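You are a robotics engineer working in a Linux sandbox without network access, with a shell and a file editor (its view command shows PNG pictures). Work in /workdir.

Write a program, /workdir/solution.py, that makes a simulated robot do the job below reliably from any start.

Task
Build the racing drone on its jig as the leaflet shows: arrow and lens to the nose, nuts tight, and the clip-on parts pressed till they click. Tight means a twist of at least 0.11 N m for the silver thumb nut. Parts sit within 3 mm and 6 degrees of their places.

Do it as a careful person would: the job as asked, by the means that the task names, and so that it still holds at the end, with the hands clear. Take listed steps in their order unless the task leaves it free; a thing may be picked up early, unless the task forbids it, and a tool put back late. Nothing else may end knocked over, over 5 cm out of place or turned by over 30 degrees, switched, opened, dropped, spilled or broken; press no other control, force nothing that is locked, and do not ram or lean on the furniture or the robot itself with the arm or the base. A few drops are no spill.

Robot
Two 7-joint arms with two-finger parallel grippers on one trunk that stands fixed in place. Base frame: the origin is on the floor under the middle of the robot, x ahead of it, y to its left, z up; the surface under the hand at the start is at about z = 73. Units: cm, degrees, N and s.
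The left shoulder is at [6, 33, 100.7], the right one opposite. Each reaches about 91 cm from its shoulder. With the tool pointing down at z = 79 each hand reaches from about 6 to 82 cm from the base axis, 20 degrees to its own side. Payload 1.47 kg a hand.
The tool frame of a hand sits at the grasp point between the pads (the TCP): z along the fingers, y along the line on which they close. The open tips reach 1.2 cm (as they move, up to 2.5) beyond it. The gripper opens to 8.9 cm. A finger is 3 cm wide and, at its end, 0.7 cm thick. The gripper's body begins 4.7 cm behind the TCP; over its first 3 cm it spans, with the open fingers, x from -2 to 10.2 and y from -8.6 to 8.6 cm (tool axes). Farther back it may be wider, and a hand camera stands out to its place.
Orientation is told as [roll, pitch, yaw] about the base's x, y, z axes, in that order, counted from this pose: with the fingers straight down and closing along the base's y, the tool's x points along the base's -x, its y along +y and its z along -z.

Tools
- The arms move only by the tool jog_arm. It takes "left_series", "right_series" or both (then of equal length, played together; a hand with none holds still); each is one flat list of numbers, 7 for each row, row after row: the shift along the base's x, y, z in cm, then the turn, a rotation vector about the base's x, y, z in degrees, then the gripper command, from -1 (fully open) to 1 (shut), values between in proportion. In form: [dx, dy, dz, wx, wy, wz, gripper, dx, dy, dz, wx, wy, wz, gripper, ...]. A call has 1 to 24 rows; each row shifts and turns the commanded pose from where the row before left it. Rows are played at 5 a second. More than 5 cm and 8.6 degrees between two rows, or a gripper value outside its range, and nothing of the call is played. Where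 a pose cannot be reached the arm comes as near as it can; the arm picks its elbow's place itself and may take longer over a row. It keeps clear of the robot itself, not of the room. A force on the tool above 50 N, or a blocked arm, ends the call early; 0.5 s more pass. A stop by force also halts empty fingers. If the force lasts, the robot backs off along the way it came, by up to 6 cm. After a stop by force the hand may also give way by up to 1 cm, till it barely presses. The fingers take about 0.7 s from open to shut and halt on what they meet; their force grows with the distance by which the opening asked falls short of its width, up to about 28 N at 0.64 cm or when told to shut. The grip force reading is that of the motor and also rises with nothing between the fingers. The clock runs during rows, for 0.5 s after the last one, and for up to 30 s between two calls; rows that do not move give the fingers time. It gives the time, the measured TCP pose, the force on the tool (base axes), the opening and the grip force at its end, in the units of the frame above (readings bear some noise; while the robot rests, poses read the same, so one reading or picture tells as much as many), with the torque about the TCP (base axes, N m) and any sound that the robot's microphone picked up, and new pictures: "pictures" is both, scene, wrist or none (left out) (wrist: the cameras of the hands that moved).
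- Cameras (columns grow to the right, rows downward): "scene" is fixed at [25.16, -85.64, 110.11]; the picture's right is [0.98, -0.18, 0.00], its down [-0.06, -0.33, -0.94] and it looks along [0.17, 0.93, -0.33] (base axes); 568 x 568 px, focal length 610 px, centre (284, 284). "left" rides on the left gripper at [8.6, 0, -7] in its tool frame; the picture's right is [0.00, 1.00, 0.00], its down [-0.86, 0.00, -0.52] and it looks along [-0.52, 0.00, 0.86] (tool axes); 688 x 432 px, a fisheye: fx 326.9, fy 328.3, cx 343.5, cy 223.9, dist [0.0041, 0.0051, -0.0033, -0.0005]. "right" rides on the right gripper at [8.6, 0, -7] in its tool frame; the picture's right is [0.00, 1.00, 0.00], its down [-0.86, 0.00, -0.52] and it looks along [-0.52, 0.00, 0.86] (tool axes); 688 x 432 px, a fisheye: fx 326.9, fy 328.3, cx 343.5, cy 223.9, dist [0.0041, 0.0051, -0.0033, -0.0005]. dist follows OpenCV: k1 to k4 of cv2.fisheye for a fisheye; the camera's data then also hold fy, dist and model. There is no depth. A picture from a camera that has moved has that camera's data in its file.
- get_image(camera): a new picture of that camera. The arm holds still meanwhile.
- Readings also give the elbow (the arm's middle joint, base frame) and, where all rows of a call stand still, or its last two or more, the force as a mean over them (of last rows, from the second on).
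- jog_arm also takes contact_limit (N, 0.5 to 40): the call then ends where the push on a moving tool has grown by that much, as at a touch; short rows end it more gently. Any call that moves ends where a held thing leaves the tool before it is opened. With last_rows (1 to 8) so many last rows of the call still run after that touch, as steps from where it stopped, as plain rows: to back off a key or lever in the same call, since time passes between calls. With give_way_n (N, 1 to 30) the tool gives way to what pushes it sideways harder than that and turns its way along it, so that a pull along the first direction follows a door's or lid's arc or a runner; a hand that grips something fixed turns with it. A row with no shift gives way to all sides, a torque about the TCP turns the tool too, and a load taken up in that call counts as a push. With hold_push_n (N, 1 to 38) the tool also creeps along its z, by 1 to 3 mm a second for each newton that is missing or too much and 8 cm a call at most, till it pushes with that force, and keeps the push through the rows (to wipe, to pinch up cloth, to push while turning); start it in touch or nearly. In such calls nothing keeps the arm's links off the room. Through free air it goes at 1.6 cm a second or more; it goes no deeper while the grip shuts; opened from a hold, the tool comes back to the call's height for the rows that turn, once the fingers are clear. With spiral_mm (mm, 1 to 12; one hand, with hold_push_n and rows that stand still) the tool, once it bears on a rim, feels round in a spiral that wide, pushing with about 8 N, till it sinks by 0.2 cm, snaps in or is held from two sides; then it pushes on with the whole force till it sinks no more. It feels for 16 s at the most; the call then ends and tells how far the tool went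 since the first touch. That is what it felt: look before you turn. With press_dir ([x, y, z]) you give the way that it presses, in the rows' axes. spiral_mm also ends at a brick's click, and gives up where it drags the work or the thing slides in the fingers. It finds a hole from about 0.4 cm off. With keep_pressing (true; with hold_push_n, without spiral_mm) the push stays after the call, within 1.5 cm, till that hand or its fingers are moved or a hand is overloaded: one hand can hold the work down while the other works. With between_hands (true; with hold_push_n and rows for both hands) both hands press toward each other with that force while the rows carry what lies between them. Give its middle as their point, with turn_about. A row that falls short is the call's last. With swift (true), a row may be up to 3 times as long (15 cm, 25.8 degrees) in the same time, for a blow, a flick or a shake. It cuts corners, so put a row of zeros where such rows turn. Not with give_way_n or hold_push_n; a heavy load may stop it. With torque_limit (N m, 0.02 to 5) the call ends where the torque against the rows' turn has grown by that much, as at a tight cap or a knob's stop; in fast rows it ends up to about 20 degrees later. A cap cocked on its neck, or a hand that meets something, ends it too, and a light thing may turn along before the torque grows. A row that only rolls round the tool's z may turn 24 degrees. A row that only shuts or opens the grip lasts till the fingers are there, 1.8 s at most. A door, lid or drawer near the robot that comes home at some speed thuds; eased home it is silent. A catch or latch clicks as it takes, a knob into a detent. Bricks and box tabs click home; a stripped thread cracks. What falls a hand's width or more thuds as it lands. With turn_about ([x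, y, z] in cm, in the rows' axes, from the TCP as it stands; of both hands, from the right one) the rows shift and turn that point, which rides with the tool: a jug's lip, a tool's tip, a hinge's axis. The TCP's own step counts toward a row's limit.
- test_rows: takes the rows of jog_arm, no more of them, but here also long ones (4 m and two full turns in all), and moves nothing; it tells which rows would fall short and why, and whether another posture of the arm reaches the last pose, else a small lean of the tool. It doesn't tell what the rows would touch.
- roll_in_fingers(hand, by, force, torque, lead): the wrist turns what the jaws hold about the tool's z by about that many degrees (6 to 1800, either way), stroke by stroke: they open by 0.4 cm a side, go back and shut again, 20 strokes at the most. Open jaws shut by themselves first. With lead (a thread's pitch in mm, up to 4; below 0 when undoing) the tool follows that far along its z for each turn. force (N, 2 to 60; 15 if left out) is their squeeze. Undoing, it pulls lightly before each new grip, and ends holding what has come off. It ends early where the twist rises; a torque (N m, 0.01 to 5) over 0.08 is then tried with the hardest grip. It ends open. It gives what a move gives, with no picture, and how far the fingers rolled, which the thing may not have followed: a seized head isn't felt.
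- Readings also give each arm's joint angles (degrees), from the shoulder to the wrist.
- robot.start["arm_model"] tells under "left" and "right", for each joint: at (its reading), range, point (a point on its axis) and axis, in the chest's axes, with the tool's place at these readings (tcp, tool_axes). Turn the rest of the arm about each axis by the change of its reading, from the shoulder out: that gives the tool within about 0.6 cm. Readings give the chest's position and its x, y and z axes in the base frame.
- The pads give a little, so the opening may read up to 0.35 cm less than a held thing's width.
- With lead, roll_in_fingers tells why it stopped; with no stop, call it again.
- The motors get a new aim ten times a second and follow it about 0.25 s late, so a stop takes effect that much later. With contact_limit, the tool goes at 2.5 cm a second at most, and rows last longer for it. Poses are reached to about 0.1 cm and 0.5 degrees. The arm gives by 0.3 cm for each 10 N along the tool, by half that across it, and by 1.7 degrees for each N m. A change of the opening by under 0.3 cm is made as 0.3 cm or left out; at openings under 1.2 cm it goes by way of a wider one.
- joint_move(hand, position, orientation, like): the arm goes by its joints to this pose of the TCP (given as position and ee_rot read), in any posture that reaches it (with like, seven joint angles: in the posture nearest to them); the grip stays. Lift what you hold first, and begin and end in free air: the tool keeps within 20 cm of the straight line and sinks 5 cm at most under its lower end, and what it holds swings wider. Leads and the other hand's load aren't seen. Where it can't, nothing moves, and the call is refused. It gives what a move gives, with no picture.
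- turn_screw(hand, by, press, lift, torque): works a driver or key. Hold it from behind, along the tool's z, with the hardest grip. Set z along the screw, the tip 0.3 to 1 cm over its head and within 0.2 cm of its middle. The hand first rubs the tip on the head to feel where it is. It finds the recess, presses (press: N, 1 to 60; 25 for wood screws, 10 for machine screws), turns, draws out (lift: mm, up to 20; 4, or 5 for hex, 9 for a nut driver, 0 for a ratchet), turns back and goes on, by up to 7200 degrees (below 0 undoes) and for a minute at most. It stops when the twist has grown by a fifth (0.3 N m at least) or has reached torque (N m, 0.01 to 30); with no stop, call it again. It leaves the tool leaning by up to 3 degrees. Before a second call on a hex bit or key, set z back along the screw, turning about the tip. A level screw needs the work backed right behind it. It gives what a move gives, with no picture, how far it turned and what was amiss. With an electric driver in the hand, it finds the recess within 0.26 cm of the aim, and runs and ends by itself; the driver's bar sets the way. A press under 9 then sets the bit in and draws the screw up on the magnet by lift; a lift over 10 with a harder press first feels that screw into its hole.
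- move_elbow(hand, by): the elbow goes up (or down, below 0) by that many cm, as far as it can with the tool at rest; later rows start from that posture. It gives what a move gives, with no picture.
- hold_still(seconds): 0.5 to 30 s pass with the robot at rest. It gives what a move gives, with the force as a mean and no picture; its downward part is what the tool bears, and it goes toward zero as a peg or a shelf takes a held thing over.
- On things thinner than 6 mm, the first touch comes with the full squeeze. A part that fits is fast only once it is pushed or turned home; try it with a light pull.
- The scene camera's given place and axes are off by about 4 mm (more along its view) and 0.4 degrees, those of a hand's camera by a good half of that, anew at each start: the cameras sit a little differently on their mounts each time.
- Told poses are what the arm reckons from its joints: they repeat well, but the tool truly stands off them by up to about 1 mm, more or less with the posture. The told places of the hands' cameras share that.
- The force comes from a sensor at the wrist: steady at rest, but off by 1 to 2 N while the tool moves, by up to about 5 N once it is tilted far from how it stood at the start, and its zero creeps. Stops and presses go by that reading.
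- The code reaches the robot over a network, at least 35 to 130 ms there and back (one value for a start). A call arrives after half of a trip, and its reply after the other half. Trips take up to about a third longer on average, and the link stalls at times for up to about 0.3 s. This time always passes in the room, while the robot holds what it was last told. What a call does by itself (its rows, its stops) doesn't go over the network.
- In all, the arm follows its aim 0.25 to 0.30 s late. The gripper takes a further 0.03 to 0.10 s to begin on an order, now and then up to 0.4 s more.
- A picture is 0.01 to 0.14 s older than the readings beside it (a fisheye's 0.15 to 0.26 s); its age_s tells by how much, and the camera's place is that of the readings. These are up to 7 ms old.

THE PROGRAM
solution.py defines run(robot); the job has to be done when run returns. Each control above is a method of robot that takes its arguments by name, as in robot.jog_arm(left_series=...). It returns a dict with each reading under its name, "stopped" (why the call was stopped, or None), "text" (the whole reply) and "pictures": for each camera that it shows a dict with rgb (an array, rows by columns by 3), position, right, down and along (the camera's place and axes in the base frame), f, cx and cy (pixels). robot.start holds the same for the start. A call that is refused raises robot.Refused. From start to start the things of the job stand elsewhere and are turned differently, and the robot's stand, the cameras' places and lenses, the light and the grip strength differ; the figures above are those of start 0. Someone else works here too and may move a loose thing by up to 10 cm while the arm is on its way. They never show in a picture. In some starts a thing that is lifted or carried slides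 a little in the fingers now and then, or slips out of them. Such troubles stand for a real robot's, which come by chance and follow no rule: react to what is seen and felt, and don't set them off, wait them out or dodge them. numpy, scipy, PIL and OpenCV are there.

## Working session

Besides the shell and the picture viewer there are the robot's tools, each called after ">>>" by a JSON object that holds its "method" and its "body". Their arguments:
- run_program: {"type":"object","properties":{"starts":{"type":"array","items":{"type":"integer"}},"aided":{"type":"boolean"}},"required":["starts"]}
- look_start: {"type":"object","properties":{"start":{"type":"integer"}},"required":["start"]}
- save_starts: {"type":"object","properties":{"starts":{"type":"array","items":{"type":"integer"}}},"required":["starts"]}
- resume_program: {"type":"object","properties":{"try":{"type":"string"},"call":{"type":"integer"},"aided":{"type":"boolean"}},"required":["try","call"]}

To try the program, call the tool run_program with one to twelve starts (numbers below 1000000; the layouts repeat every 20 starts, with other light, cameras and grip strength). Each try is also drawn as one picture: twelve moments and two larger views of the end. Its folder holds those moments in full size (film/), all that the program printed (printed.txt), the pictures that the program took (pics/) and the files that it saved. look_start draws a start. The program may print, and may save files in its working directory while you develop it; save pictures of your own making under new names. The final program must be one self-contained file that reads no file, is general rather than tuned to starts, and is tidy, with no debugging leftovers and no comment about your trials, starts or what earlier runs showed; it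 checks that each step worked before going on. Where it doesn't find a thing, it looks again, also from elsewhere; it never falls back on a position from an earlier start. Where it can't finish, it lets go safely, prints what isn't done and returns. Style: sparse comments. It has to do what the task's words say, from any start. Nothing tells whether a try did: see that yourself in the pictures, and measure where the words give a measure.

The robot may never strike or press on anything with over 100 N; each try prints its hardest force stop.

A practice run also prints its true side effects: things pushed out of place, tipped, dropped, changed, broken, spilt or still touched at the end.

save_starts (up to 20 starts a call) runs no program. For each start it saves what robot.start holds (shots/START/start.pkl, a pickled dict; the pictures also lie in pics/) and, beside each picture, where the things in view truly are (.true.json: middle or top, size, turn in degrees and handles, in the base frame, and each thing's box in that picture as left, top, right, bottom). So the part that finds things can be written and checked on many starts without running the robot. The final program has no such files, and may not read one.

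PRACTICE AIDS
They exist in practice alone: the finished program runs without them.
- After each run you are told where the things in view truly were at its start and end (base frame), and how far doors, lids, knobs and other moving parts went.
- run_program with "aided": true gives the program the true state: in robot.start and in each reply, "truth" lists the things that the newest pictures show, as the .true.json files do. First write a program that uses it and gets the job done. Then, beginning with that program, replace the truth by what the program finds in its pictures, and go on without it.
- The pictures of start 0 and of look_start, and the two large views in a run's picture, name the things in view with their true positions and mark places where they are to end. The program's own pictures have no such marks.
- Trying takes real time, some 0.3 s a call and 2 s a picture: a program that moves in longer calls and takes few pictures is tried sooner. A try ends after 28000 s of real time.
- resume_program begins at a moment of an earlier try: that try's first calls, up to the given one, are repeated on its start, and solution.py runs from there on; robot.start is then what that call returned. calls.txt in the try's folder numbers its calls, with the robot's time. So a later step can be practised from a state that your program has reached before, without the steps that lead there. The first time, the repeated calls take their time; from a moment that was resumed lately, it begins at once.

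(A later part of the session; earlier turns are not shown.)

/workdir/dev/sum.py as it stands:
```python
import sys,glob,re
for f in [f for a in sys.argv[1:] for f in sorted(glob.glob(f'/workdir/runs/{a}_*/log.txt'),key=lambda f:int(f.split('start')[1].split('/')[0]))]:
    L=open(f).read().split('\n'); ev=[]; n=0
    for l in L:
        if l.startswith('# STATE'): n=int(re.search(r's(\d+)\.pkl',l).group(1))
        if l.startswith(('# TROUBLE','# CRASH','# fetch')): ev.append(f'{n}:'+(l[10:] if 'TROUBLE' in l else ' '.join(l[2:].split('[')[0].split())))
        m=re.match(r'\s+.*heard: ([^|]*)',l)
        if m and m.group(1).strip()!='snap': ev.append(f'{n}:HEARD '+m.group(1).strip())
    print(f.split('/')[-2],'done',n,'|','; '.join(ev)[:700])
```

>>> {"method": "run_program", "body": {"starts": [78,79,80,86,97,81,82,83]}}

```text
start 78: the program ran to its end; ended at 1711 s after 591 calls; force stops 0; side effects: none; picture: runs/042_start78/film.png
truly, at the start (base frame, cm): red motor arm middle [39.4, 27.9, 74.5], turned 82.0 degrees; blue motor arm middle [42.5, -7.8, 74.5], turned -91.0 degrees; red motor arm middle [74.0, 22.3, 74.5], turned 115.0 degrees; blue motor arm middle [82.1, -18.9, 74.5], turned -177.0 degrees; gold clamp plate middle [61.5, 32.0, 74.3], turned -103.0 degrees; green speed board middle [74.6, 32.7, 73.4], turned 3.0 degrees; purple flight board middle [58.8, 51.6, 73.4], turned -178.0 degrees; drone top deck middle [51.6, -8.8, 74.7], turned 17.0 degrees; orange camera pod middle [39.7, 4.1, 74.3], turned -160.0 degrees; green antenna mount middle [46.2, -18.4, 73.9], turned 128.0 degrees; silver thumb nut middle [72.3, -11.6, 73.6], turned -80.0 degrees; silver thumb nut middle [63.5, -11.2, 73.6], turned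 144.0 degrees; silver thumb nut middle [45.4, 19.3, 73.6], turned -35.0 degrees; silver thumb nut middle [72.3, -15.7, 73.6], turned 34.0 degrees; yellow clip-in battery middle [74.5, 2.4, 74.6], turned 106.0 degrees; red quick-release propeller middle [45.8, 53.8, 73.8], turned -46.0 degrees
truly, at the end (base frame, cm): red motor arm middle [53.5, 18.0, 76.2], turned 136.0 degrees; blue motor arm middle [53.4, 8.1, 76.2], turned -135.0 degrees; red motor arm middle [63.4, 8.1, 76.2], turned -45.0 degrees; blue motor arm middle [63.4, 18.1, 76.2], turned 45.0 degrees; gold clamp plate middle [58.5, 13.1, 75.4], turned -90.0 degrees; green speed board middle [58.5, 13.0, 76.0], turned 90.0 degrees; purple flight board middle [58.5, 13.0, 76.8], turned -90.0 degrees; drone top deck middle [58.4, 13.0, 77.3], turned 90.0 degrees; orange camera pod middle [52.1, 13.0, 76.1], turned -90.0 degrees; green antenna mount middle [64.3, 13.1, 77.7], turned 90.0 degrees; silver thumb nut middle [61.2, 15.8, 79.3], turned -101.0 degrees; silver thumb nut middle [61.2, 10.4, 79.3], turned 141.0 degrees; silver thumb nut middle [55.8, 10.3, 79.3], turned -68.0 degrees; silver thumb nut middle [55.8, 15.7, 79.3], turned 22.0 degrees; yellow clip-in battery middle [58.4, 13.0, 80.3], turned 91.0 degrees; red quick-release propeller middle [49.3, 20.8, 77.9], turned -94.0 degrees
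the blue arm slipped out of the fingers
The drone is built.

start 79: the program ran to its end; ended at 1674 s after 597 calls; force stops 0; side effects: none; picture: runs/042_start79/film.png
truly, at the start (base frame, cm): red motor arm middle [29.4, 31.5, 74.5], turned -84.0 degrees; blue motor arm middle [33.3, -15.6, 74.5], turned -97.0 degrees; red motor arm middle [47.1, 28.3, 74.5], turned 116.0 degrees; blue motor arm middle [44.5, -24.0, 74.5], turned -93.0 degrees; gold clamp plate middle [58.9, 28.1, 74.3], turned -112.0 degrees; green speed board middle [37.4, 27.4, 73.4], turned 161.0 degrees; purple flight board middle [53.4, 18.4, 73.4], turned 1.0 degrees; drone top deck middle [56.0, -23.1, 74.7], turned 158.0 degrees; orange camera pod middle [31.9, 19.9, 74.3], turned -124.0 degrees; green antenna mount middle [44.3, 14.1, 74.0], turned 163.0 degrees; silver thumb nut middle [64.5, 13.1, 73.6], turned 31.0 degrees; silver thumb nut middle [31.4, 11.7, 73.6], turned -170.0 degrees; silver thumb nut middle [67.8, -6.0, 73.6], turned -5.0 degrees; silver thumb nut middle [63.5, -19.1, 73.6], turned 98.0 degrees; yellow clip-in battery middle [63.5, 5.2, 74.6], turned 61.0 degrees; red quick-release propeller middle [40.4, 48.2, 73.8], turned -79.0 degrees
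truly, at the end (base frame, cm): red motor arm middle [53.5, -1.9, 76.2], turned -44.0 degrees; blue motor arm middle [43.5, -2.0, 76.2], turned -134.0 degrees; red motor arm middle [43.4, 7.9, 76.2], turned 136.0 degrees; blue motor arm middle [53.3, 8.1, 76.2], turned 47.0 degrees; gold clamp plate middle [48.5, 3.0, 75.4], turned -180.0 degrees; green speed board middle [48.5, 3.0, 76.0], turned 90.0 degrees; purple flight board middle [48.5, 3.0, 76.8], turned -90.0 degrees; drone top deck middle [48.5, 3.0, 77.3], turned 90.0 degrees; orange camera pod middle [42.1, 3.0, 76.1], turned -90.0 degrees; green antenna mount middle [54.3, 3.0, 77.7], turned -90.0 degrees; silver thumb nut middle [45.8, 0.3, 79.3], turned -40.0 degrees; silver thumb nut middle [51.2, 0.3, 79.3], turned 119.0 degrees; silver thumb nut middle [51.2, 5.7, 79.3], turned -11.0 degrees; silver thumb nut middle [45.8, 5.7, 79.3], turned 87.0 degrees; yellow clip-in battery middle [48.5, 3.0, 80.3], turned 90.0 degrees; red quick-release propeller middle [39.4, 11.3, 77.9], turned -124.0 degrees
the blue arm slipped out of the fingers
the antenna slipped out of the fingers
The drone is built.

start 80: the program ran to its end; ended at 1615 s after 539 calls; force stops 0; side effects: none; picture: runs/042_start80/film.png
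truly, at the start (base frame, cm): red motor arm middle [34.0, 32.0, 74.5], turned -77.0 degrees; blue motor arm middle [38.4, -20.7, 74.5], turned 179.0 degrees; red motor arm middle [75.0, 40.7, 74.5], turned -65.0 degrees; blue motor arm middle [40.9, 0.9, 74.5], turned -178.0 degrees; gold clamp plate middle [57.9, 29.1, 74.3], turned -107.0 degrees; green speed board middle [66.2, 39.9, 73.4], turned 169.0 degrees; purple flight board middle [47.5, 30.3, 73.4], turned -33.0 degrees; drone top deck middle [44.7, -13.0, 74.7], turned -179.0 degrees; orange camera pod middle [32.7, 14.6, 74.3], turned 37.0 degrees; green antenna mount middle [32.0, 20.6, 73.9], turned -174.0 degrees; silver thumb nut middle [33.7, 9.7, 73.6], turned -15.0 degrees; silver thumb nut middle [51.8, -0.3, 73.6], turned 22.0 degrees; silver thumb nut middle [52.5, -12.0, 73.6], turned 124.0 degrees; silver thumb nut middle [64.9, -5.7, 73.6], turned 76.0 degrees; yellow clip-in battery middle [63.0, 14.2, 74.6], turned -165.0 degrees; red quick-release propeller middle [44.3, 45.9, 73.8], turned -14.0 degrees
truly, at the end (base frame, cm): red motor arm middle [53.4, 8.1, 76.2], turned -45.0 degrees; blue motor arm middle [53.3, 18.1, 76.2], turned 47.0 degrees; red motor arm middle [43.5, 18.0, 76.2], turned 135.0 degrees; blue motor arm middle [43.5, 8.1, 76.2], turned -134.0 degrees; gold clamp plate middle [48.5, 13.0, 75.4], turned -90.0 degrees; drone top deck middle [48.5, 13.0, 77.3], turned -90.0 degrees; orange camera pod middle [42.2, 13.0, 76.1], turned -90.0 degrees; green antenna mount middle [54.3, 13.1, 77.7], turned 90.0 degrees; silver thumb nut middle [51.2, 10.3, 79.3], turned -48.0 degrees; silver thumb nut middle [45.8, 10.3, 79.3], turned -13.0 degrees; silver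 thumb nut middle [45.8, 15.7, 79.3], turned 118.0 degrees; silver thumb nut middle [51.2, 15.7, 79.3], turned 71.0 degrees; yellow clip-in battery middle [48.5, 13.0, 80.3], turned -89.0 degrees; red quick-release propeller middle [55.6, 4.4, 77.9], turned -64.0 degrees; blue quick-release propeller middle [57.2, 21.3, 77.9], turned 58.0 degrees; red quick-release propeller middle [40.8, 22.0, 77.9], turned 146.0 degrees
The drone is built.

start 86: the program ran to its end; ended at 1576 s after 518 calls; force stops 0; side effects: none; picture: runs/042_start86/film.png
truly, at the start (base frame, cm): red motor arm middle [45.7, 20.5, 74.5], turned -175.0 degrees; blue motor arm middle [26.7, -14.5, 74.5], turned 70.0 degrees; red motor arm middle [33.4, 25.5, 74.5], turned 54.0 degrees; blue motor arm middle [35.3, -18.3, 74.5], turned -71.0 degrees; gold clamp plate middle [57.2, 29.2, 74.3], turned -76.0 degrees; green speed board middle [25.2, 18.3, 73.4], turned 180.0 degrees; purple flight board middle [59.3, 13.5, 73.4], turned 87.0 degrees; drone top deck middle [51.0, -16.6, 74.7], turned 78.0 degrees; orange camera pod middle [26.5, 7.7, 74.3], turned 49.0 degrees; green antenna mount middle [45.1, -9.2, 73.9], turned 175.0 degrees; silver thumb nut middle [28.0, 0.6, 73.6], turned 143.0 degrees; silver thumb nut middle [67.6, -18.6, 73.6], turned -13.0 degrees; silver thumb nut middle [31.8, 13.6, 73.6], turned -127.0 degrees; silver thumb nut middle [66.3, -14.5, 73.6], turned -141.0 degrees; yellow clip-in battery middle [56.8, -6.4, 74.6], turned -120.0 degrees; red quick-release propeller middle [29.8, 41.1, 73.8], turned -98.0 degrees
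truly, at the end (base frame, cm): red motor arm middle [48.5, 3.1, 76.2], turned -44.0 degrees; blue motor arm middle [48.4, 13.1, 76.2], turned 45.0 degrees; red motor arm middle [38.5, 12.9, 76.2], turned 135.0 degrees; blue motor arm middle [38.5, 3.0, 76.2], turned -135.0 degrees; gold clamp plate middle [43.4, 8.1, 75.4], turned -89.0 degrees; drone top deck middle [43.5, 8.0, 77.3], turned 91.0 degrees; orange camera pod middle [37.1, 8.0, 76.1], turned -90.0 degrees; green antenna mount middle [49.3, 8.1, 77.7], turned 90.0 degrees; silver thumb nut middle [46.2, 5.3, 79.3], turned 139.0 degrees; silver thumb nut middle [46.1, 10.7, 79.3], turned -13.0 degrees; silver thumb nut middle [40.8, 5.3, 79.3], turned -165.0 degrees; silver thumb nut middle [40.7, 10.7, 79.3], turned -118.0 degrees; yellow clip-in battery middle [43.5, 8.0, 80.3], turned -89.0 degrees; red quick-release propeller middle [50.8, 1.1, 77.9], turned -154.0 degrees; blue quick-release propeller middle [36.3, 0.6, 77.9], turned 84.0 degrees; red quick-release propeller middle [35.8, 17.0, 77.9], turned 146.0 degrees
The drone is built.

start 97: the program ran to its end; ended at 1564 s after 523 calls; force stops 0; side effects: none; picture: runs/042_start97/film.png
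truly, at the start (base frame, cm): red motor arm middle [32.3, 30.8, 74.5], turned 89.0 degrees; blue motor arm middle [34.1, -15.0, 74.5], turned -39.0 degrees; red motor arm middle [41.8, 35.3, 74.5], turned 122.0 degrees; blue motor arm middle [48.2, -16.0, 74.5], turned 175.0 degrees; gold clamp plate middle [65.3, 29.5, 74.3], turned -77.0 degrees; green speed board middle [28.7, 51.8, 73.4], turned 98.0 degrees; purple flight board middle [55.1, 42.5, 73.4], turned -91.0 degrees; drone top deck middle [58.8, -8.1, 74.7], turned -90.0 degrees; orange camera pod middle [55.6, 29.5, 74.3], turned -117.0 degrees; green antenna mount middle [46.0, -21.2, 73.9], turned 165.0 degrees; silver thumb nut middle [39.6, 25.8, 73.6], turned 121.0 degrees; silver thumb nut middle [51.4, -8.4, 73.6], turned -120.0 degrees; silver thumb nut middle [35.0, 18.5, 73.6], turned -84.0 degrees; silver thumb nut middle [67.7, -0.4, 73.6], turned 66.0 degrees; yellow clip-in battery middle [65.1, 12.9, 74.6], turned -8.0 degrees; red quick-release propeller middle [40.1, 55.0, 73.8], turned -77.0 degrees
truly, at the end (base frame, cm): red motor arm middle [43.5, 18.0, 76.2], turned 135.0 degrees; blue motor arm middle [53.4, 18.0, 76.2], turned 44.0 degrees; red motor arm middle [53.4, 8.1, 76.2], turned -45.0 degrees; blue motor arm middle [43.5, 8.1, 76.2], turned -135.0 degrees; gold clamp plate middle [48.4, 13.0, 75.4], turned -90.0 degrees; green speed board middle [48.4, 13.0, 76.0], turned 90.0 degrees; purple flight board middle [48.5, 13.1, 76.8], turned -90.0 degrees; drone top deck middle [48.5, 13.0, 77.3], turned -90.0 degrees; orange camera pod middle [42.1, 13.0, 76.1], turned -90.0 degrees; green antenna mount middle [54.3, 13.1, 77.7], turned -1.0 degrees; silver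 thumb nut middle [51.2, 10.4, 79.3], turned 67.0 degrees; silver thumb nut middle [51.2, 15.8, 79.3], turned -165.0 degrees; silver thumb nut middle [45.8, 10.4, 79.3], turned -138.0 degrees; silver thumb nut middle [45.8, 15.8, 79.3], turned 67.0 degrees; yellow clip-in battery middle [48.5, 13.0, 80.3], turned -91.0 degrees; red quick-release propeller middle [39.4, 21.4, 77.9], turned -124.0 degrees
the camera pod has slid in the fingers
the nut slipped out of the fingers
The drone is built.

start 81: the program ran to its end; ended at 1505 s after 484 calls; force stops 0; side effects: none; picture: runs/042_start81/film.png
truly, at the start (base frame, cm): red motor arm middle [34.8, 28.9, 74.5], turned 99.0 degrees; blue motor arm middle [35.6, -9.8, 74.5], turned 92.0 degrees; red motor arm middle [42.1, 25.8, 74.5], turned 84.0 degrees; blue motor arm middle [43.8, -9.0, 74.5], turned -113.0 degrees; gold clamp plate middle [65.4, 32.6, 74.3], turned -87.0 degrees; green speed board middle [68.4, -3.0, 73.4], turned 52.0 degrees; purple flight board middle [37.4, 9.1, 73.4], turned 101.0 degrees; drone top deck middle [59.5, -14.5, 74.7], turned -142.0 degrees; orange camera pod middle [39.8, 1.8, 74.3], turned 127.0 degrees; green antenna mount middle [33.3, 18.5, 73.9], turned 46.0 degrees; silver thumb nut middle [71.6, -11.6, 73.6], turned 2.0 degrees; silver thumb nut middle [71.1, -16.4, 73.6], turned -46.0 degrees; silver thumb nut middle [33.1, 0.2, 73.6], turned -145.0 degrees; silver thumb nut middle [40.7, -20.3, 73.6], turned 3.0 degrees; yellow clip-in battery middle [70.4, 21.6, 74.6], turned 177.0 degrees; red quick-release propeller middle [38.6, 44.5, 73.8], turned -69.0 degrees
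truly, at the end (base frame, cm): red motor arm middle [48.5, 12.9, 76.2], turned 137.0 degrees; blue motor arm middle [58.3, 13.2, 76.2], turned 47.0 degrees; red motor arm middle [58.4, 3.1, 76.2], turned -45.0 degrees; blue motor arm middle [48.5, 3.1, 76.2], turned -135.0 degrees; gold clamp plate middle [53.5, 8.0, 75.4], turned -90.0 degrees; drone top deck middle [53.5, 8.0, 77.3], turned -90.0 degrees; orange camera pod middle [47.2, 8.0, 76.1], turned -90.0 degrees; green antenna mount middle [59.3, 8.1, 77.7], turned 0.0 degrees; silver thumb nut middle [56.2, 5.4, 79.3], turned -7.0 degrees; silver thumb nut middle [56.2, 10.8, 79.3], turned -48.0 degrees; silver thumb nut middle [50.8, 5.4, 79.3], turned -149.0 degrees; silver thumb nut middle [50.8, 10.8, 79.3], turned -17.0 degrees; yellow clip-in battery middle [53.5, 8.0, 80.3], turned 90.0 degrees; red quick-release propeller middle [44.3, 16.2, 77.9], turned -123.0 degrees; blue quick-release propeller middle [45.9, 1.0, 77.9], turned 115.0 degrees; red quick-release propeller middle [62.2, -0.8, 77.9], turned 25.0 degrees
The drone is built.

start 82: the program ran to its end; ended at 1658 s after 571 calls; force stops 1, the hardest at 50 N; side effects: none; picture: runs/042_start82/film.png
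truly, at the start (base frame, cm): red motor arm middle [26.4, 17.0, 74.5], turned -64.0 degrees; blue motor arm middle [25.1, -20.7, 74.5], turned -79.0 degrees; red motor arm middle [28.5, 33.1, 74.5], turned 87.0 degrees; blue motor arm middle [34.3, -15.5, 74.5], turned -92.0 degrees; gold clamp plate middle [52.2, 26.6, 74.3], turned -68.0 degrees; green speed board middle [41.4, 29.9, 73.4], turned -108.0 degrees; purple flight board middle [35.4, 19.0, 73.4], turned -32.0 degrees; drone top deck middle [45.8, -14.9, 74.7], turned 89.0 degrees; orange camera pod middle [34.5, 36.6, 74.3], turned -15.0 degrees; green antenna mount middle [25.9, -4.1, 73.9], turned -138.0 degrees; silver thumb nut middle [35.2, -25.0, 73.6], turned -179.0 degrees; silver thumb nut middle [47.7, 15.4, 73.6], turned 157.0 degrees; silver thumb nut middle [25.4, -11.3, 73.6], turned 163.0 degrees; silver thumb nut middle [61.1, -7.8, 73.6], turned -17.0 degrees; yellow clip-in battery middle [60.4, 11.5, 74.6], turned 9.0 degrees; red quick-release propeller middle [35.6, 51.6, 73.8], turned 106.0 degrees
truly, at the end (base frame, cm): red motor arm middle [48.5, -1.9, 76.2], turned -45.0 degrees; blue motor arm middle [48.4, 8.0, 76.2], turned 46.0 degrees; red motor arm middle [38.5, 8.0, 76.2], turned 135.0 degrees; blue motor arm middle [38.5, -1.9, 76.2], turned -135.0 degrees; gold clamp plate middle [43.5, 3.0, 75.4], turned -90.0 degrees; green speed board middle [43.5, 3.0, 76.0], turned -90.0 degrees; purple flight board middle [43.5, 3.0, 76.8], turned -90.0 degrees; drone top deck middle [43.5, 3.1, 77.3], turned 90.0 degrees; orange camera pod middle [37.1, 3.0, 76.1], turned -90.0 degrees; green antenna mount middle [49.3, 3.0, 77.7], turned -90.0 degrees; silver thumb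 nut middle [40.8, 5.7, 79.3], turned 162.0 degrees; silver thumb nut middle [40.8, 0.3, 79.3], turned 98.0 degrees; silver thumb nut middle [46.2, 5.7, 79.3], turned 141.0 degrees; silver thumb nut middle [46.2, 0.3, 79.3], turned -127.0 degrees; yellow clip-in battery middle [43.5, 3.1, 80.3], turned 90.0 degrees; red quick-release propeller middle [36.2, 10.1, 77.9], turned 26.0 degrees
the grip on the flight board is amiss
The drone is built.

start 83: the program ran to its end; ended at 1802 s after 641 calls; force stops 0; side effects: none; picture: runs/042_start83/film.png
truly, at the start (base frame, cm): red motor arm middle [25.5, 0.2, 74.5], turned 89.0 degrees; blue motor arm middle [26.1, -19.0, 74.5], turned -82.0 degrees; red motor arm middle [35.0, 13.9, 74.5], turned 46.0 degrees; blue motor arm middle [34.2, -25.9, 74.5], turned -102.0 degrees; gold clamp plate middle [53.9, 19.5, 74.3], turned -91.0 degrees; green speed board middle [32.0, 26.1, 73.4], turned -60.0 degrees; purple flight board middle [66.2, 15.6, 73.4], turned -150.0 degrees; drone top deck middle [49.2, -27.2, 74.7], turned -25.0 degrees; orange camera pod middle [60.4, 3.4, 74.3], turned -82.0 degrees; green antenna mount middle [46.5, 15.2, 73.9], turned -74.0 degrees; silver thumb nut middle [57.7, -15.0, 73.6], turned 10.0 degrees; silver thumb nut middle [30.7, 2.0, 73.6], turned -157.0 degrees; silver thumb nut middle [48.9, -52.0, 73.6], turned 132.0 degrees; silver thumb nut middle [37.8, -15.3, 73.6], turned -128.0 degrees; yellow clip-in battery middle [46.9, -16.9, 74.6], turned -88.0 degrees; red quick-release propeller middle [36.5, 41.8, 73.8], turned 161.0 degrees
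truly, at the end (base frame, cm): red motor arm middle [48.4, -7.0, 76.2], turned -45.0 degrees; blue motor arm middle [48.4, 3.0, 76.2], turned 46.0 degrees; red motor arm middle [38.4, 2.9, 76.2], turned 136.0 degrees; blue motor arm middle [38.5, -6.9, 76.2], turned -135.0 degrees; gold clamp plate middle [43.4, -2.0, 75.4], turned -90.0 degrees; green speed board middle [43.5, -1.9, 76.0], turned -90.0 degrees; purple flight board middle [43.5, -2.0, 76.8], turned -90.0 degrees; drone top deck middle [43.5, -1.9, 77.3], turned -90.0 degrees; orange camera pod middle [37.1, -2.0, 76.1], turned -90.0 degrees; green antenna mount middle [49.3, -2.0, 77.7], turned 90.0 degrees; silver thumb nut middle [46.2, 0.7, 79.3], turned -9.0 degrees; silver thumb nut middle [40.8, -4.7, 79.3], turned 170.0 degrees; silver thumb nut middle [40.8, 0.7, 79.3], turned 148.0 degrees; silver thumb nut middle [46.2, -4.7, 79.3], turned -164.0 degrees; yellow clip-in battery middle [43.5, -1.9, 80.3], turned -90.0 degrees; red quick-release propeller middle [36.3, 6.6, 77.9], turned 116.0 degrees
the grip on the speed board is amiss
the flight board slipped out of the fingers
the flight board slipped out of the fingers
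The drone is built.
```

```bash
cd /workdir; cp -r src dev/src_042; python dev/sum.py 042; for d in runs/042_*; do grep -E "# skew" $d/log.txt | awk '{printf "%s:%s ", $3,$5}'; echo; done; grep -n -i -B14 -A8 "force.*above\|over 50\|too high\|exceed" runs/042_start82/log.txt | cut -c1-230 | head -60
```

```text
042_start78 done 19 | 2:fetch blue arm right 10; 2:HEARD thud; 2:the blue arm slipped out of the fingers; 2:fetch blue arm right 10; 5:fetch speed board left 10; 7:fetch antenna right 44; 12:fetch nut right 0; 14:fetch battery left 20; 17:fetch blue propeller right 10
042_start79 done 19 | 2:HEARD thud; 2:the blue arm slipped out of the fingers; 7:fetch antenna left -20; 7:HEARD thud; 7:the antenna slipped out of the fingers; 7:fetch antenna left 44
042_start80 done 19 | 7:fetch antenna right 0; 7:fetch antenna left 44
042_start81 done 19 | 7:fetch antenna left 44
042_start82 done 19 | 2:fetch blue arm left 0; 6:the grip on the flight board is amiss; 7:fetch antenna left 0; 7:fetch antenna left 44
042_start83 done 19 | 2:fetch blue arm left 0; 5:the grip on the speed board is amiss; 6:fetch flight board left -20; 6:the flight board slipped out of the fingers; 6:fetch flight board left -10; 6:HEARD thud; 6:the flight board slipped out of the fingers; 7:fetch antenna left 0; 7:fetch antenna left 44
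042_start86 done 19 | 7:fetch antenna left 44; 13:fetch nut right 20
042_start97 done 19 | 7:fetch antenna right 44; 8:the camera pod has slid in the fingers; 13:HEARD thud; 13:the nut slipped out of the fingers
0:-0.1 1:0.05 2:0.01 3:0.24 3:0.06 
0:-0.04 1:0.0 2:0.02 3:0.29 3:0.01 
0:-0.27 0:0.01 1:-0.06 2:0.2 2:0.02 3:0.23 3:-0.05 
0:-0.07 1:-0.02 2:0.02 3:0.13 
0:-0.17 0:0.02 1:0.09 2:0.16 2:-0.06 3:0.62 3:0.01 
0:-0.17 0:-0.05 1:-0.19 1:-0.0 2:0.22 2:0.02 3:0.15 3:0.07 
0:-0.29 0:-0.03 1:0.03 2:-0.0 3:0.26 3:-0.08 
0:-0.06 1:-0.08 2:-0.11 3:0.06 
```

```bash
cd /workdir; grep -n "stopped in" runs/042_start82/log.txt | grep -v TOUCH | cut -c1-330; n=$(grep -n "stopped in" runs/042_start82/log.txt | grep -v TOUCH | head -1 | cut -d: -f1); sed -n "$((n-14)),$((n+12))p" runs/042_start82/log.txt | cut -c1-220
```

```text
282:183 left jog_arm {'left_series': 2} -> [35.42 19.05 75.52] [   0.     0.  -122.3] F[0.  0.4 0.9] M[-0.09  0.02  0.  ] gap 0.92 stopped in row 1 (left hand): the force on the tool passed its limit at 50 N (the readings are from after the stop); the commanded pose is now the measured one
469:263 right jog_arm {'right_series': 12, 'hold_push_n': 10, 'press_dir': [0, 0, -1], 'spiral_mm': 3} -> [49.24  2.91 78.01] [   0.    -0.1 -179.9] F[-0.3 -0.6  0.9] M[ 0.13 -0.13  0.  ] gap 1.80 stopped in row 11 (right hand): it sank and bears again, or is held from two sides; the commanded pose is now the measured one
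470:    the right tool went since the first touch: [-0.12, -0.03, -0.38] | heard: snap | stops so far: 1, the hardest at 50 N | {'stopped': 'stopped in row 11 (right hand): it sank and bears again, or is held from two sides; the commanded pose is now the measured one', 'clock': 518.8, 'the right tool went since the first touch':
515:282 left jog_arm {'left_series': 12, 'hold_push_n': 10, 'press_dir': [0, 0, -1], 'spiral_mm': 3} -> [37.88  3.03 78.34] [ -0.7  -1.2 179.6] F[-0.1  0.   2.3] M[ 0.    0.07 -0.01] gap 2.60 stopped in row 12 (left hand): it sank and bears again, or is held from two sides; the commanded pose is now the measured one
810:406 left jog_arm {'left_series': 12, 'hold_push_n': 10, 'press_dir': [0, 0, -1], 'spiral_mm': 3} -> [46.17  5.81 82.2 ] [-1.3 -1.1 60.2] F[0.6 1.1 1.4] M[-0.15  0.07 -0.01] gap 1.80 stopped in row 12 (left hand): it sank and bears again, or is held from two sides; the commanded pose is now the measured one
916:450 left jog_arm {'left_series': 12, 'hold_push_n': 10, 'press_dir': [0, 0, -1], 'spiral_mm': 3} -> [43.33  3.09 82.81] [   1.1    2.  -179.8] F[0.7 0.3 0.1] M[ 0.    0.1  -0.02] gap 2.88 stopped in row 12 (left hand): it sank and bears again, or is held from two sides; the commanded pose is now the measured one
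174 left jog_arm {'left_series': 5} -> [43.5   3.   85.94] [  -0.1   -0.6 -179.6] F[0.4 0.3 0. ] M[-0.04  0.06 -0.01] gap 4.68 
175 left jog_arm {'left_series': 2} -> [43.51  2.99 85.85] [  -0.1   -0.6 -179.6] F[ 0.1  0.2 -0.1] M[-0.03  0.01  0.  ] gap 8.88 
176 pic 46
# check sup 0.60/364 [-0.    0.05 -0.11  0.09  0.55  0.9 ]
# STATE s6.pkl call 176
# step flight board left 0
177 left jog_arm {'left_series': 2} -> [43.52  3.04 88.31] [  -0.1   -0.6 -179.6] F[0.3 0.3 0.2] M[-0.05  0.04 -0.01] gap 8.88 
178 left joint_move {} -> [35.24 19.   88.25] [   0.4    0.  -121.6] F[0.5 0.2 0.2] M[-0.01  0.06 -0.01] gap 8.88 
179 pic 47
# spot flight board score 1.00 sup 0.64 [35.37 19.05 73.01] -122.2
180 left jog_arm {'left_series': 5, 'contact_limit': 8} -> [35.35 19.06 79.47] [   0.1    0.  -122.3] F[0.3 0.1 0.3] M[-0.01  0.04 -0.01] gap 5.08 
181 left jog_arm {'left_series': 14, 'contact_limit': 3} -> [35.39 19.06 75.31] [   0.1    0.  -122.3] F[0.4 0.4 0.3] M[-0.07  0.04  0.  ] gap 5.08 stopped in row 12 (left hand): TOUCH
# touch 0.02 [ 0.01  0.01 -0.02 -0.1  -0.    0.15]
182 left jog_arm {'left_series': 2} -> [35.39 19.08 75.39] [   0.1    0.  -122.3] F[0.4 0.5 0. ] M[-0.08  0.05  0.  ] gap 5.08 
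183 left jog_arm {'left_series': 2} -> [35.42 19.05 75.52] [   0.     0.  -122.3] F[0.  0.4 0.9] M[-0.09  0.02  0.  ] gap 0.92 stopped in row 1 (left hand): the force on the tool passed its limit at 50 N (the readings ar
    stops so far: 1, the hardest at 50 N
# grip gap 0.92 [ 0.03 -0.    0.06 -0.1   0.    0.15]
# TROUBLE the grip on the flight board is amiss
184 left jog_arm {'left_series': 2} -> [35.43 19.05 75.53] [   0.     0.  -122.3] F[0.1 0.4 0.1] M[-0.06  0.01 -0.01] gap 4.72 
    stops so far: 1, the hardest at 50 N
185 left jog_arm {'left_series': 5} -> [35.36 19.07 85.86] [   0.     0.  -122.3] F[0.3 0.4 0.2] M[-0.06  0.04 -0.01] gap 4.72 
    stops so far: 1, the hardest at 50 N
186 left jog_arm {'left_series': 2} -> [35.37 19.07 85.86] [   0.     0.  -122.3] F[0.4 0.3 0.1] M[-0.03  0.06 -0.01] gap 8.84 
    stops so far: 1, the hardest at 50 N
187 left jog_arm {'left_series': 2} -> [35.42 19.05 88.24] [   0.     0.  -122.3] F[0.3 0.5 0.1] M[-0.08  0.04 -0.01] gap 8.84 
    stops so far: 1, the hardest at 50 N
188 left joint_move {} -> [ 26.06  38.96 106.08] [   0.    14.8 -180. ] F[ 0.2  0.  -0.2] M[0. 0. 0.] gap 8.84 
```

```bash
cd /workdir; grep -n -A6 "def tip_reach" src/*.py; grep -n "flight board" runs/042_start82/log.txt | cut -c1-150; grep -h "amiss" -B1 runs/03[25]_*/log.txt runs/042_*/log.txt | grep -v "^--" | cut -c1-100; sed -n 300,335p src/f_task.py
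```

```text
src/a_core.py:95:def tip_reach(gap):
src/a_core.py-96-    """How far the finger tips reach beyond the TCP at this opening."""
src/a_core.py-97-    return float(np.sqrt(5.5 ** 2 - (3.5465 - (WIDEST - gap) / 2) ** 2) - 3.02)
src/a_core.py-98-
src/a_core.py-99-
src/a_core.py-100-def rectangle(x0, x1, y0, y1):
src/a_core.py-101-    return np.array([[x1, y0], [x1, y1], [x0, y1], [x0, y0]], float)
34:  refine flight board 0.90 sup 0.61 [35.34 19.09 73.  ] -121.5
273:# step flight board left 0
277:# spot flight board score 1.00 sup 0.64 [35.37 19.05 73.01] -122.2
285:# TROUBLE the grip on the flight board is amiss
328:  refine flight board 0.91 sup 0.66 [42.97 19.28 73.01] -119.7
334:# step flight board left 0
340:# spot flight board score 1.00 sup 0.70 [43.08 19.23 73.01] -119.7 flight board:0.70/1.00
# grip gap 0.00 [-0.01 -0.06  0.08 -0.05  0.09  0.31]
# TROUBLE the grip on the nut is amiss
# grip gap 0.00 [ 0.   -0.01 -0.05 -0.2  -0.   -0.05]
# TROUBLE the grip on the nut is amiss
# grip gap 0.00 [ 0.02  0.05  0.05 -0.    0.2  -0.19]
# TROUBLE the grip on the red arm is amiss
# grip gap 0.92 [ 0.03 -0.    0.06 -0.1   0.    0.15]
# TROUBLE the grip on the flight board is amiss
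# grip gap 0.00 [0.01 0.03 0.02 0.   0.   0.22]
# TROUBLE the grip on the speed board is amiss
            if len(tried) > 25 or any(norm(place - p) < 5 for p in tried):
                continue
            things = [Thing(kind, pose(place, float(yaw)) @ pose(-middle) @ kind.lies) for yaw in range(0, 360, 45)]
            things = [t for t in things if space[tuple(self.table.cells(t.cloud).T)].min() > 1.5
                      and self.table.leaflet.clearance(t.cloud).min() > 3 and self.table.within(t.cloud[:, :2], 4).all()]
            tried += [place] if things else []
            options = []
            for laid in things:
                T = self.raised(shifted(laid.T @ held, -Z * self.height(laid.T @ held, bulk)), BODY.corners, 1.1)
                body = carry(T, BODY.cloud)
                beneath = self.table.cells(body[body[:, 2] < self.level + 3])
                if space[tuple(beneath.T)].all() and self.room(hand, T, grip.width + 1.0, others) > 0.5:
                    choice = self.choose(laid, step)
                    if choice or righting:
                        options.append(((choice[0] if choice else 99) + self.effort(hand, T), laid, T))
            if options:
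                return min(options, key=lambda o: o[0])[1:]
        return None

    # ------------------------------------------------------------ taking a part

    def spot(self, view, thing, reach=4.0):
        """Updates a loose thing's pose from a close view; tells whether it is still there."""
        upset = thing.kind.name in self.upset
        plan = Plan([view], self.level, thing.place, thing.kind.radius * (1 + upset) + reach + 2, 0.12)
        options = [(0, thing)]
        for kind in rests(thing.kind.name, upset):
            found = [t for yaw in np.arange(0.0, kind.period, 7.5)
                     for t in plan.find(kind, 0.25, [yaw]) if norm(t.middle - thing.middle) < reach]
            for t in found:
                t.score -= 0.05 * norm(t.middle - thing.middle)
            found = sorted(found, key=lambda t: -t.score)[:36 if upset else 12]
            found = [t for t in found if t.score > 0.6 * found[0].score]
            if kind.better and kind is thing.kind:
                found.append(Thing(kind, thing.T))
            fits = [(self.refine(view, t, 0.8), t) for t in found]
```

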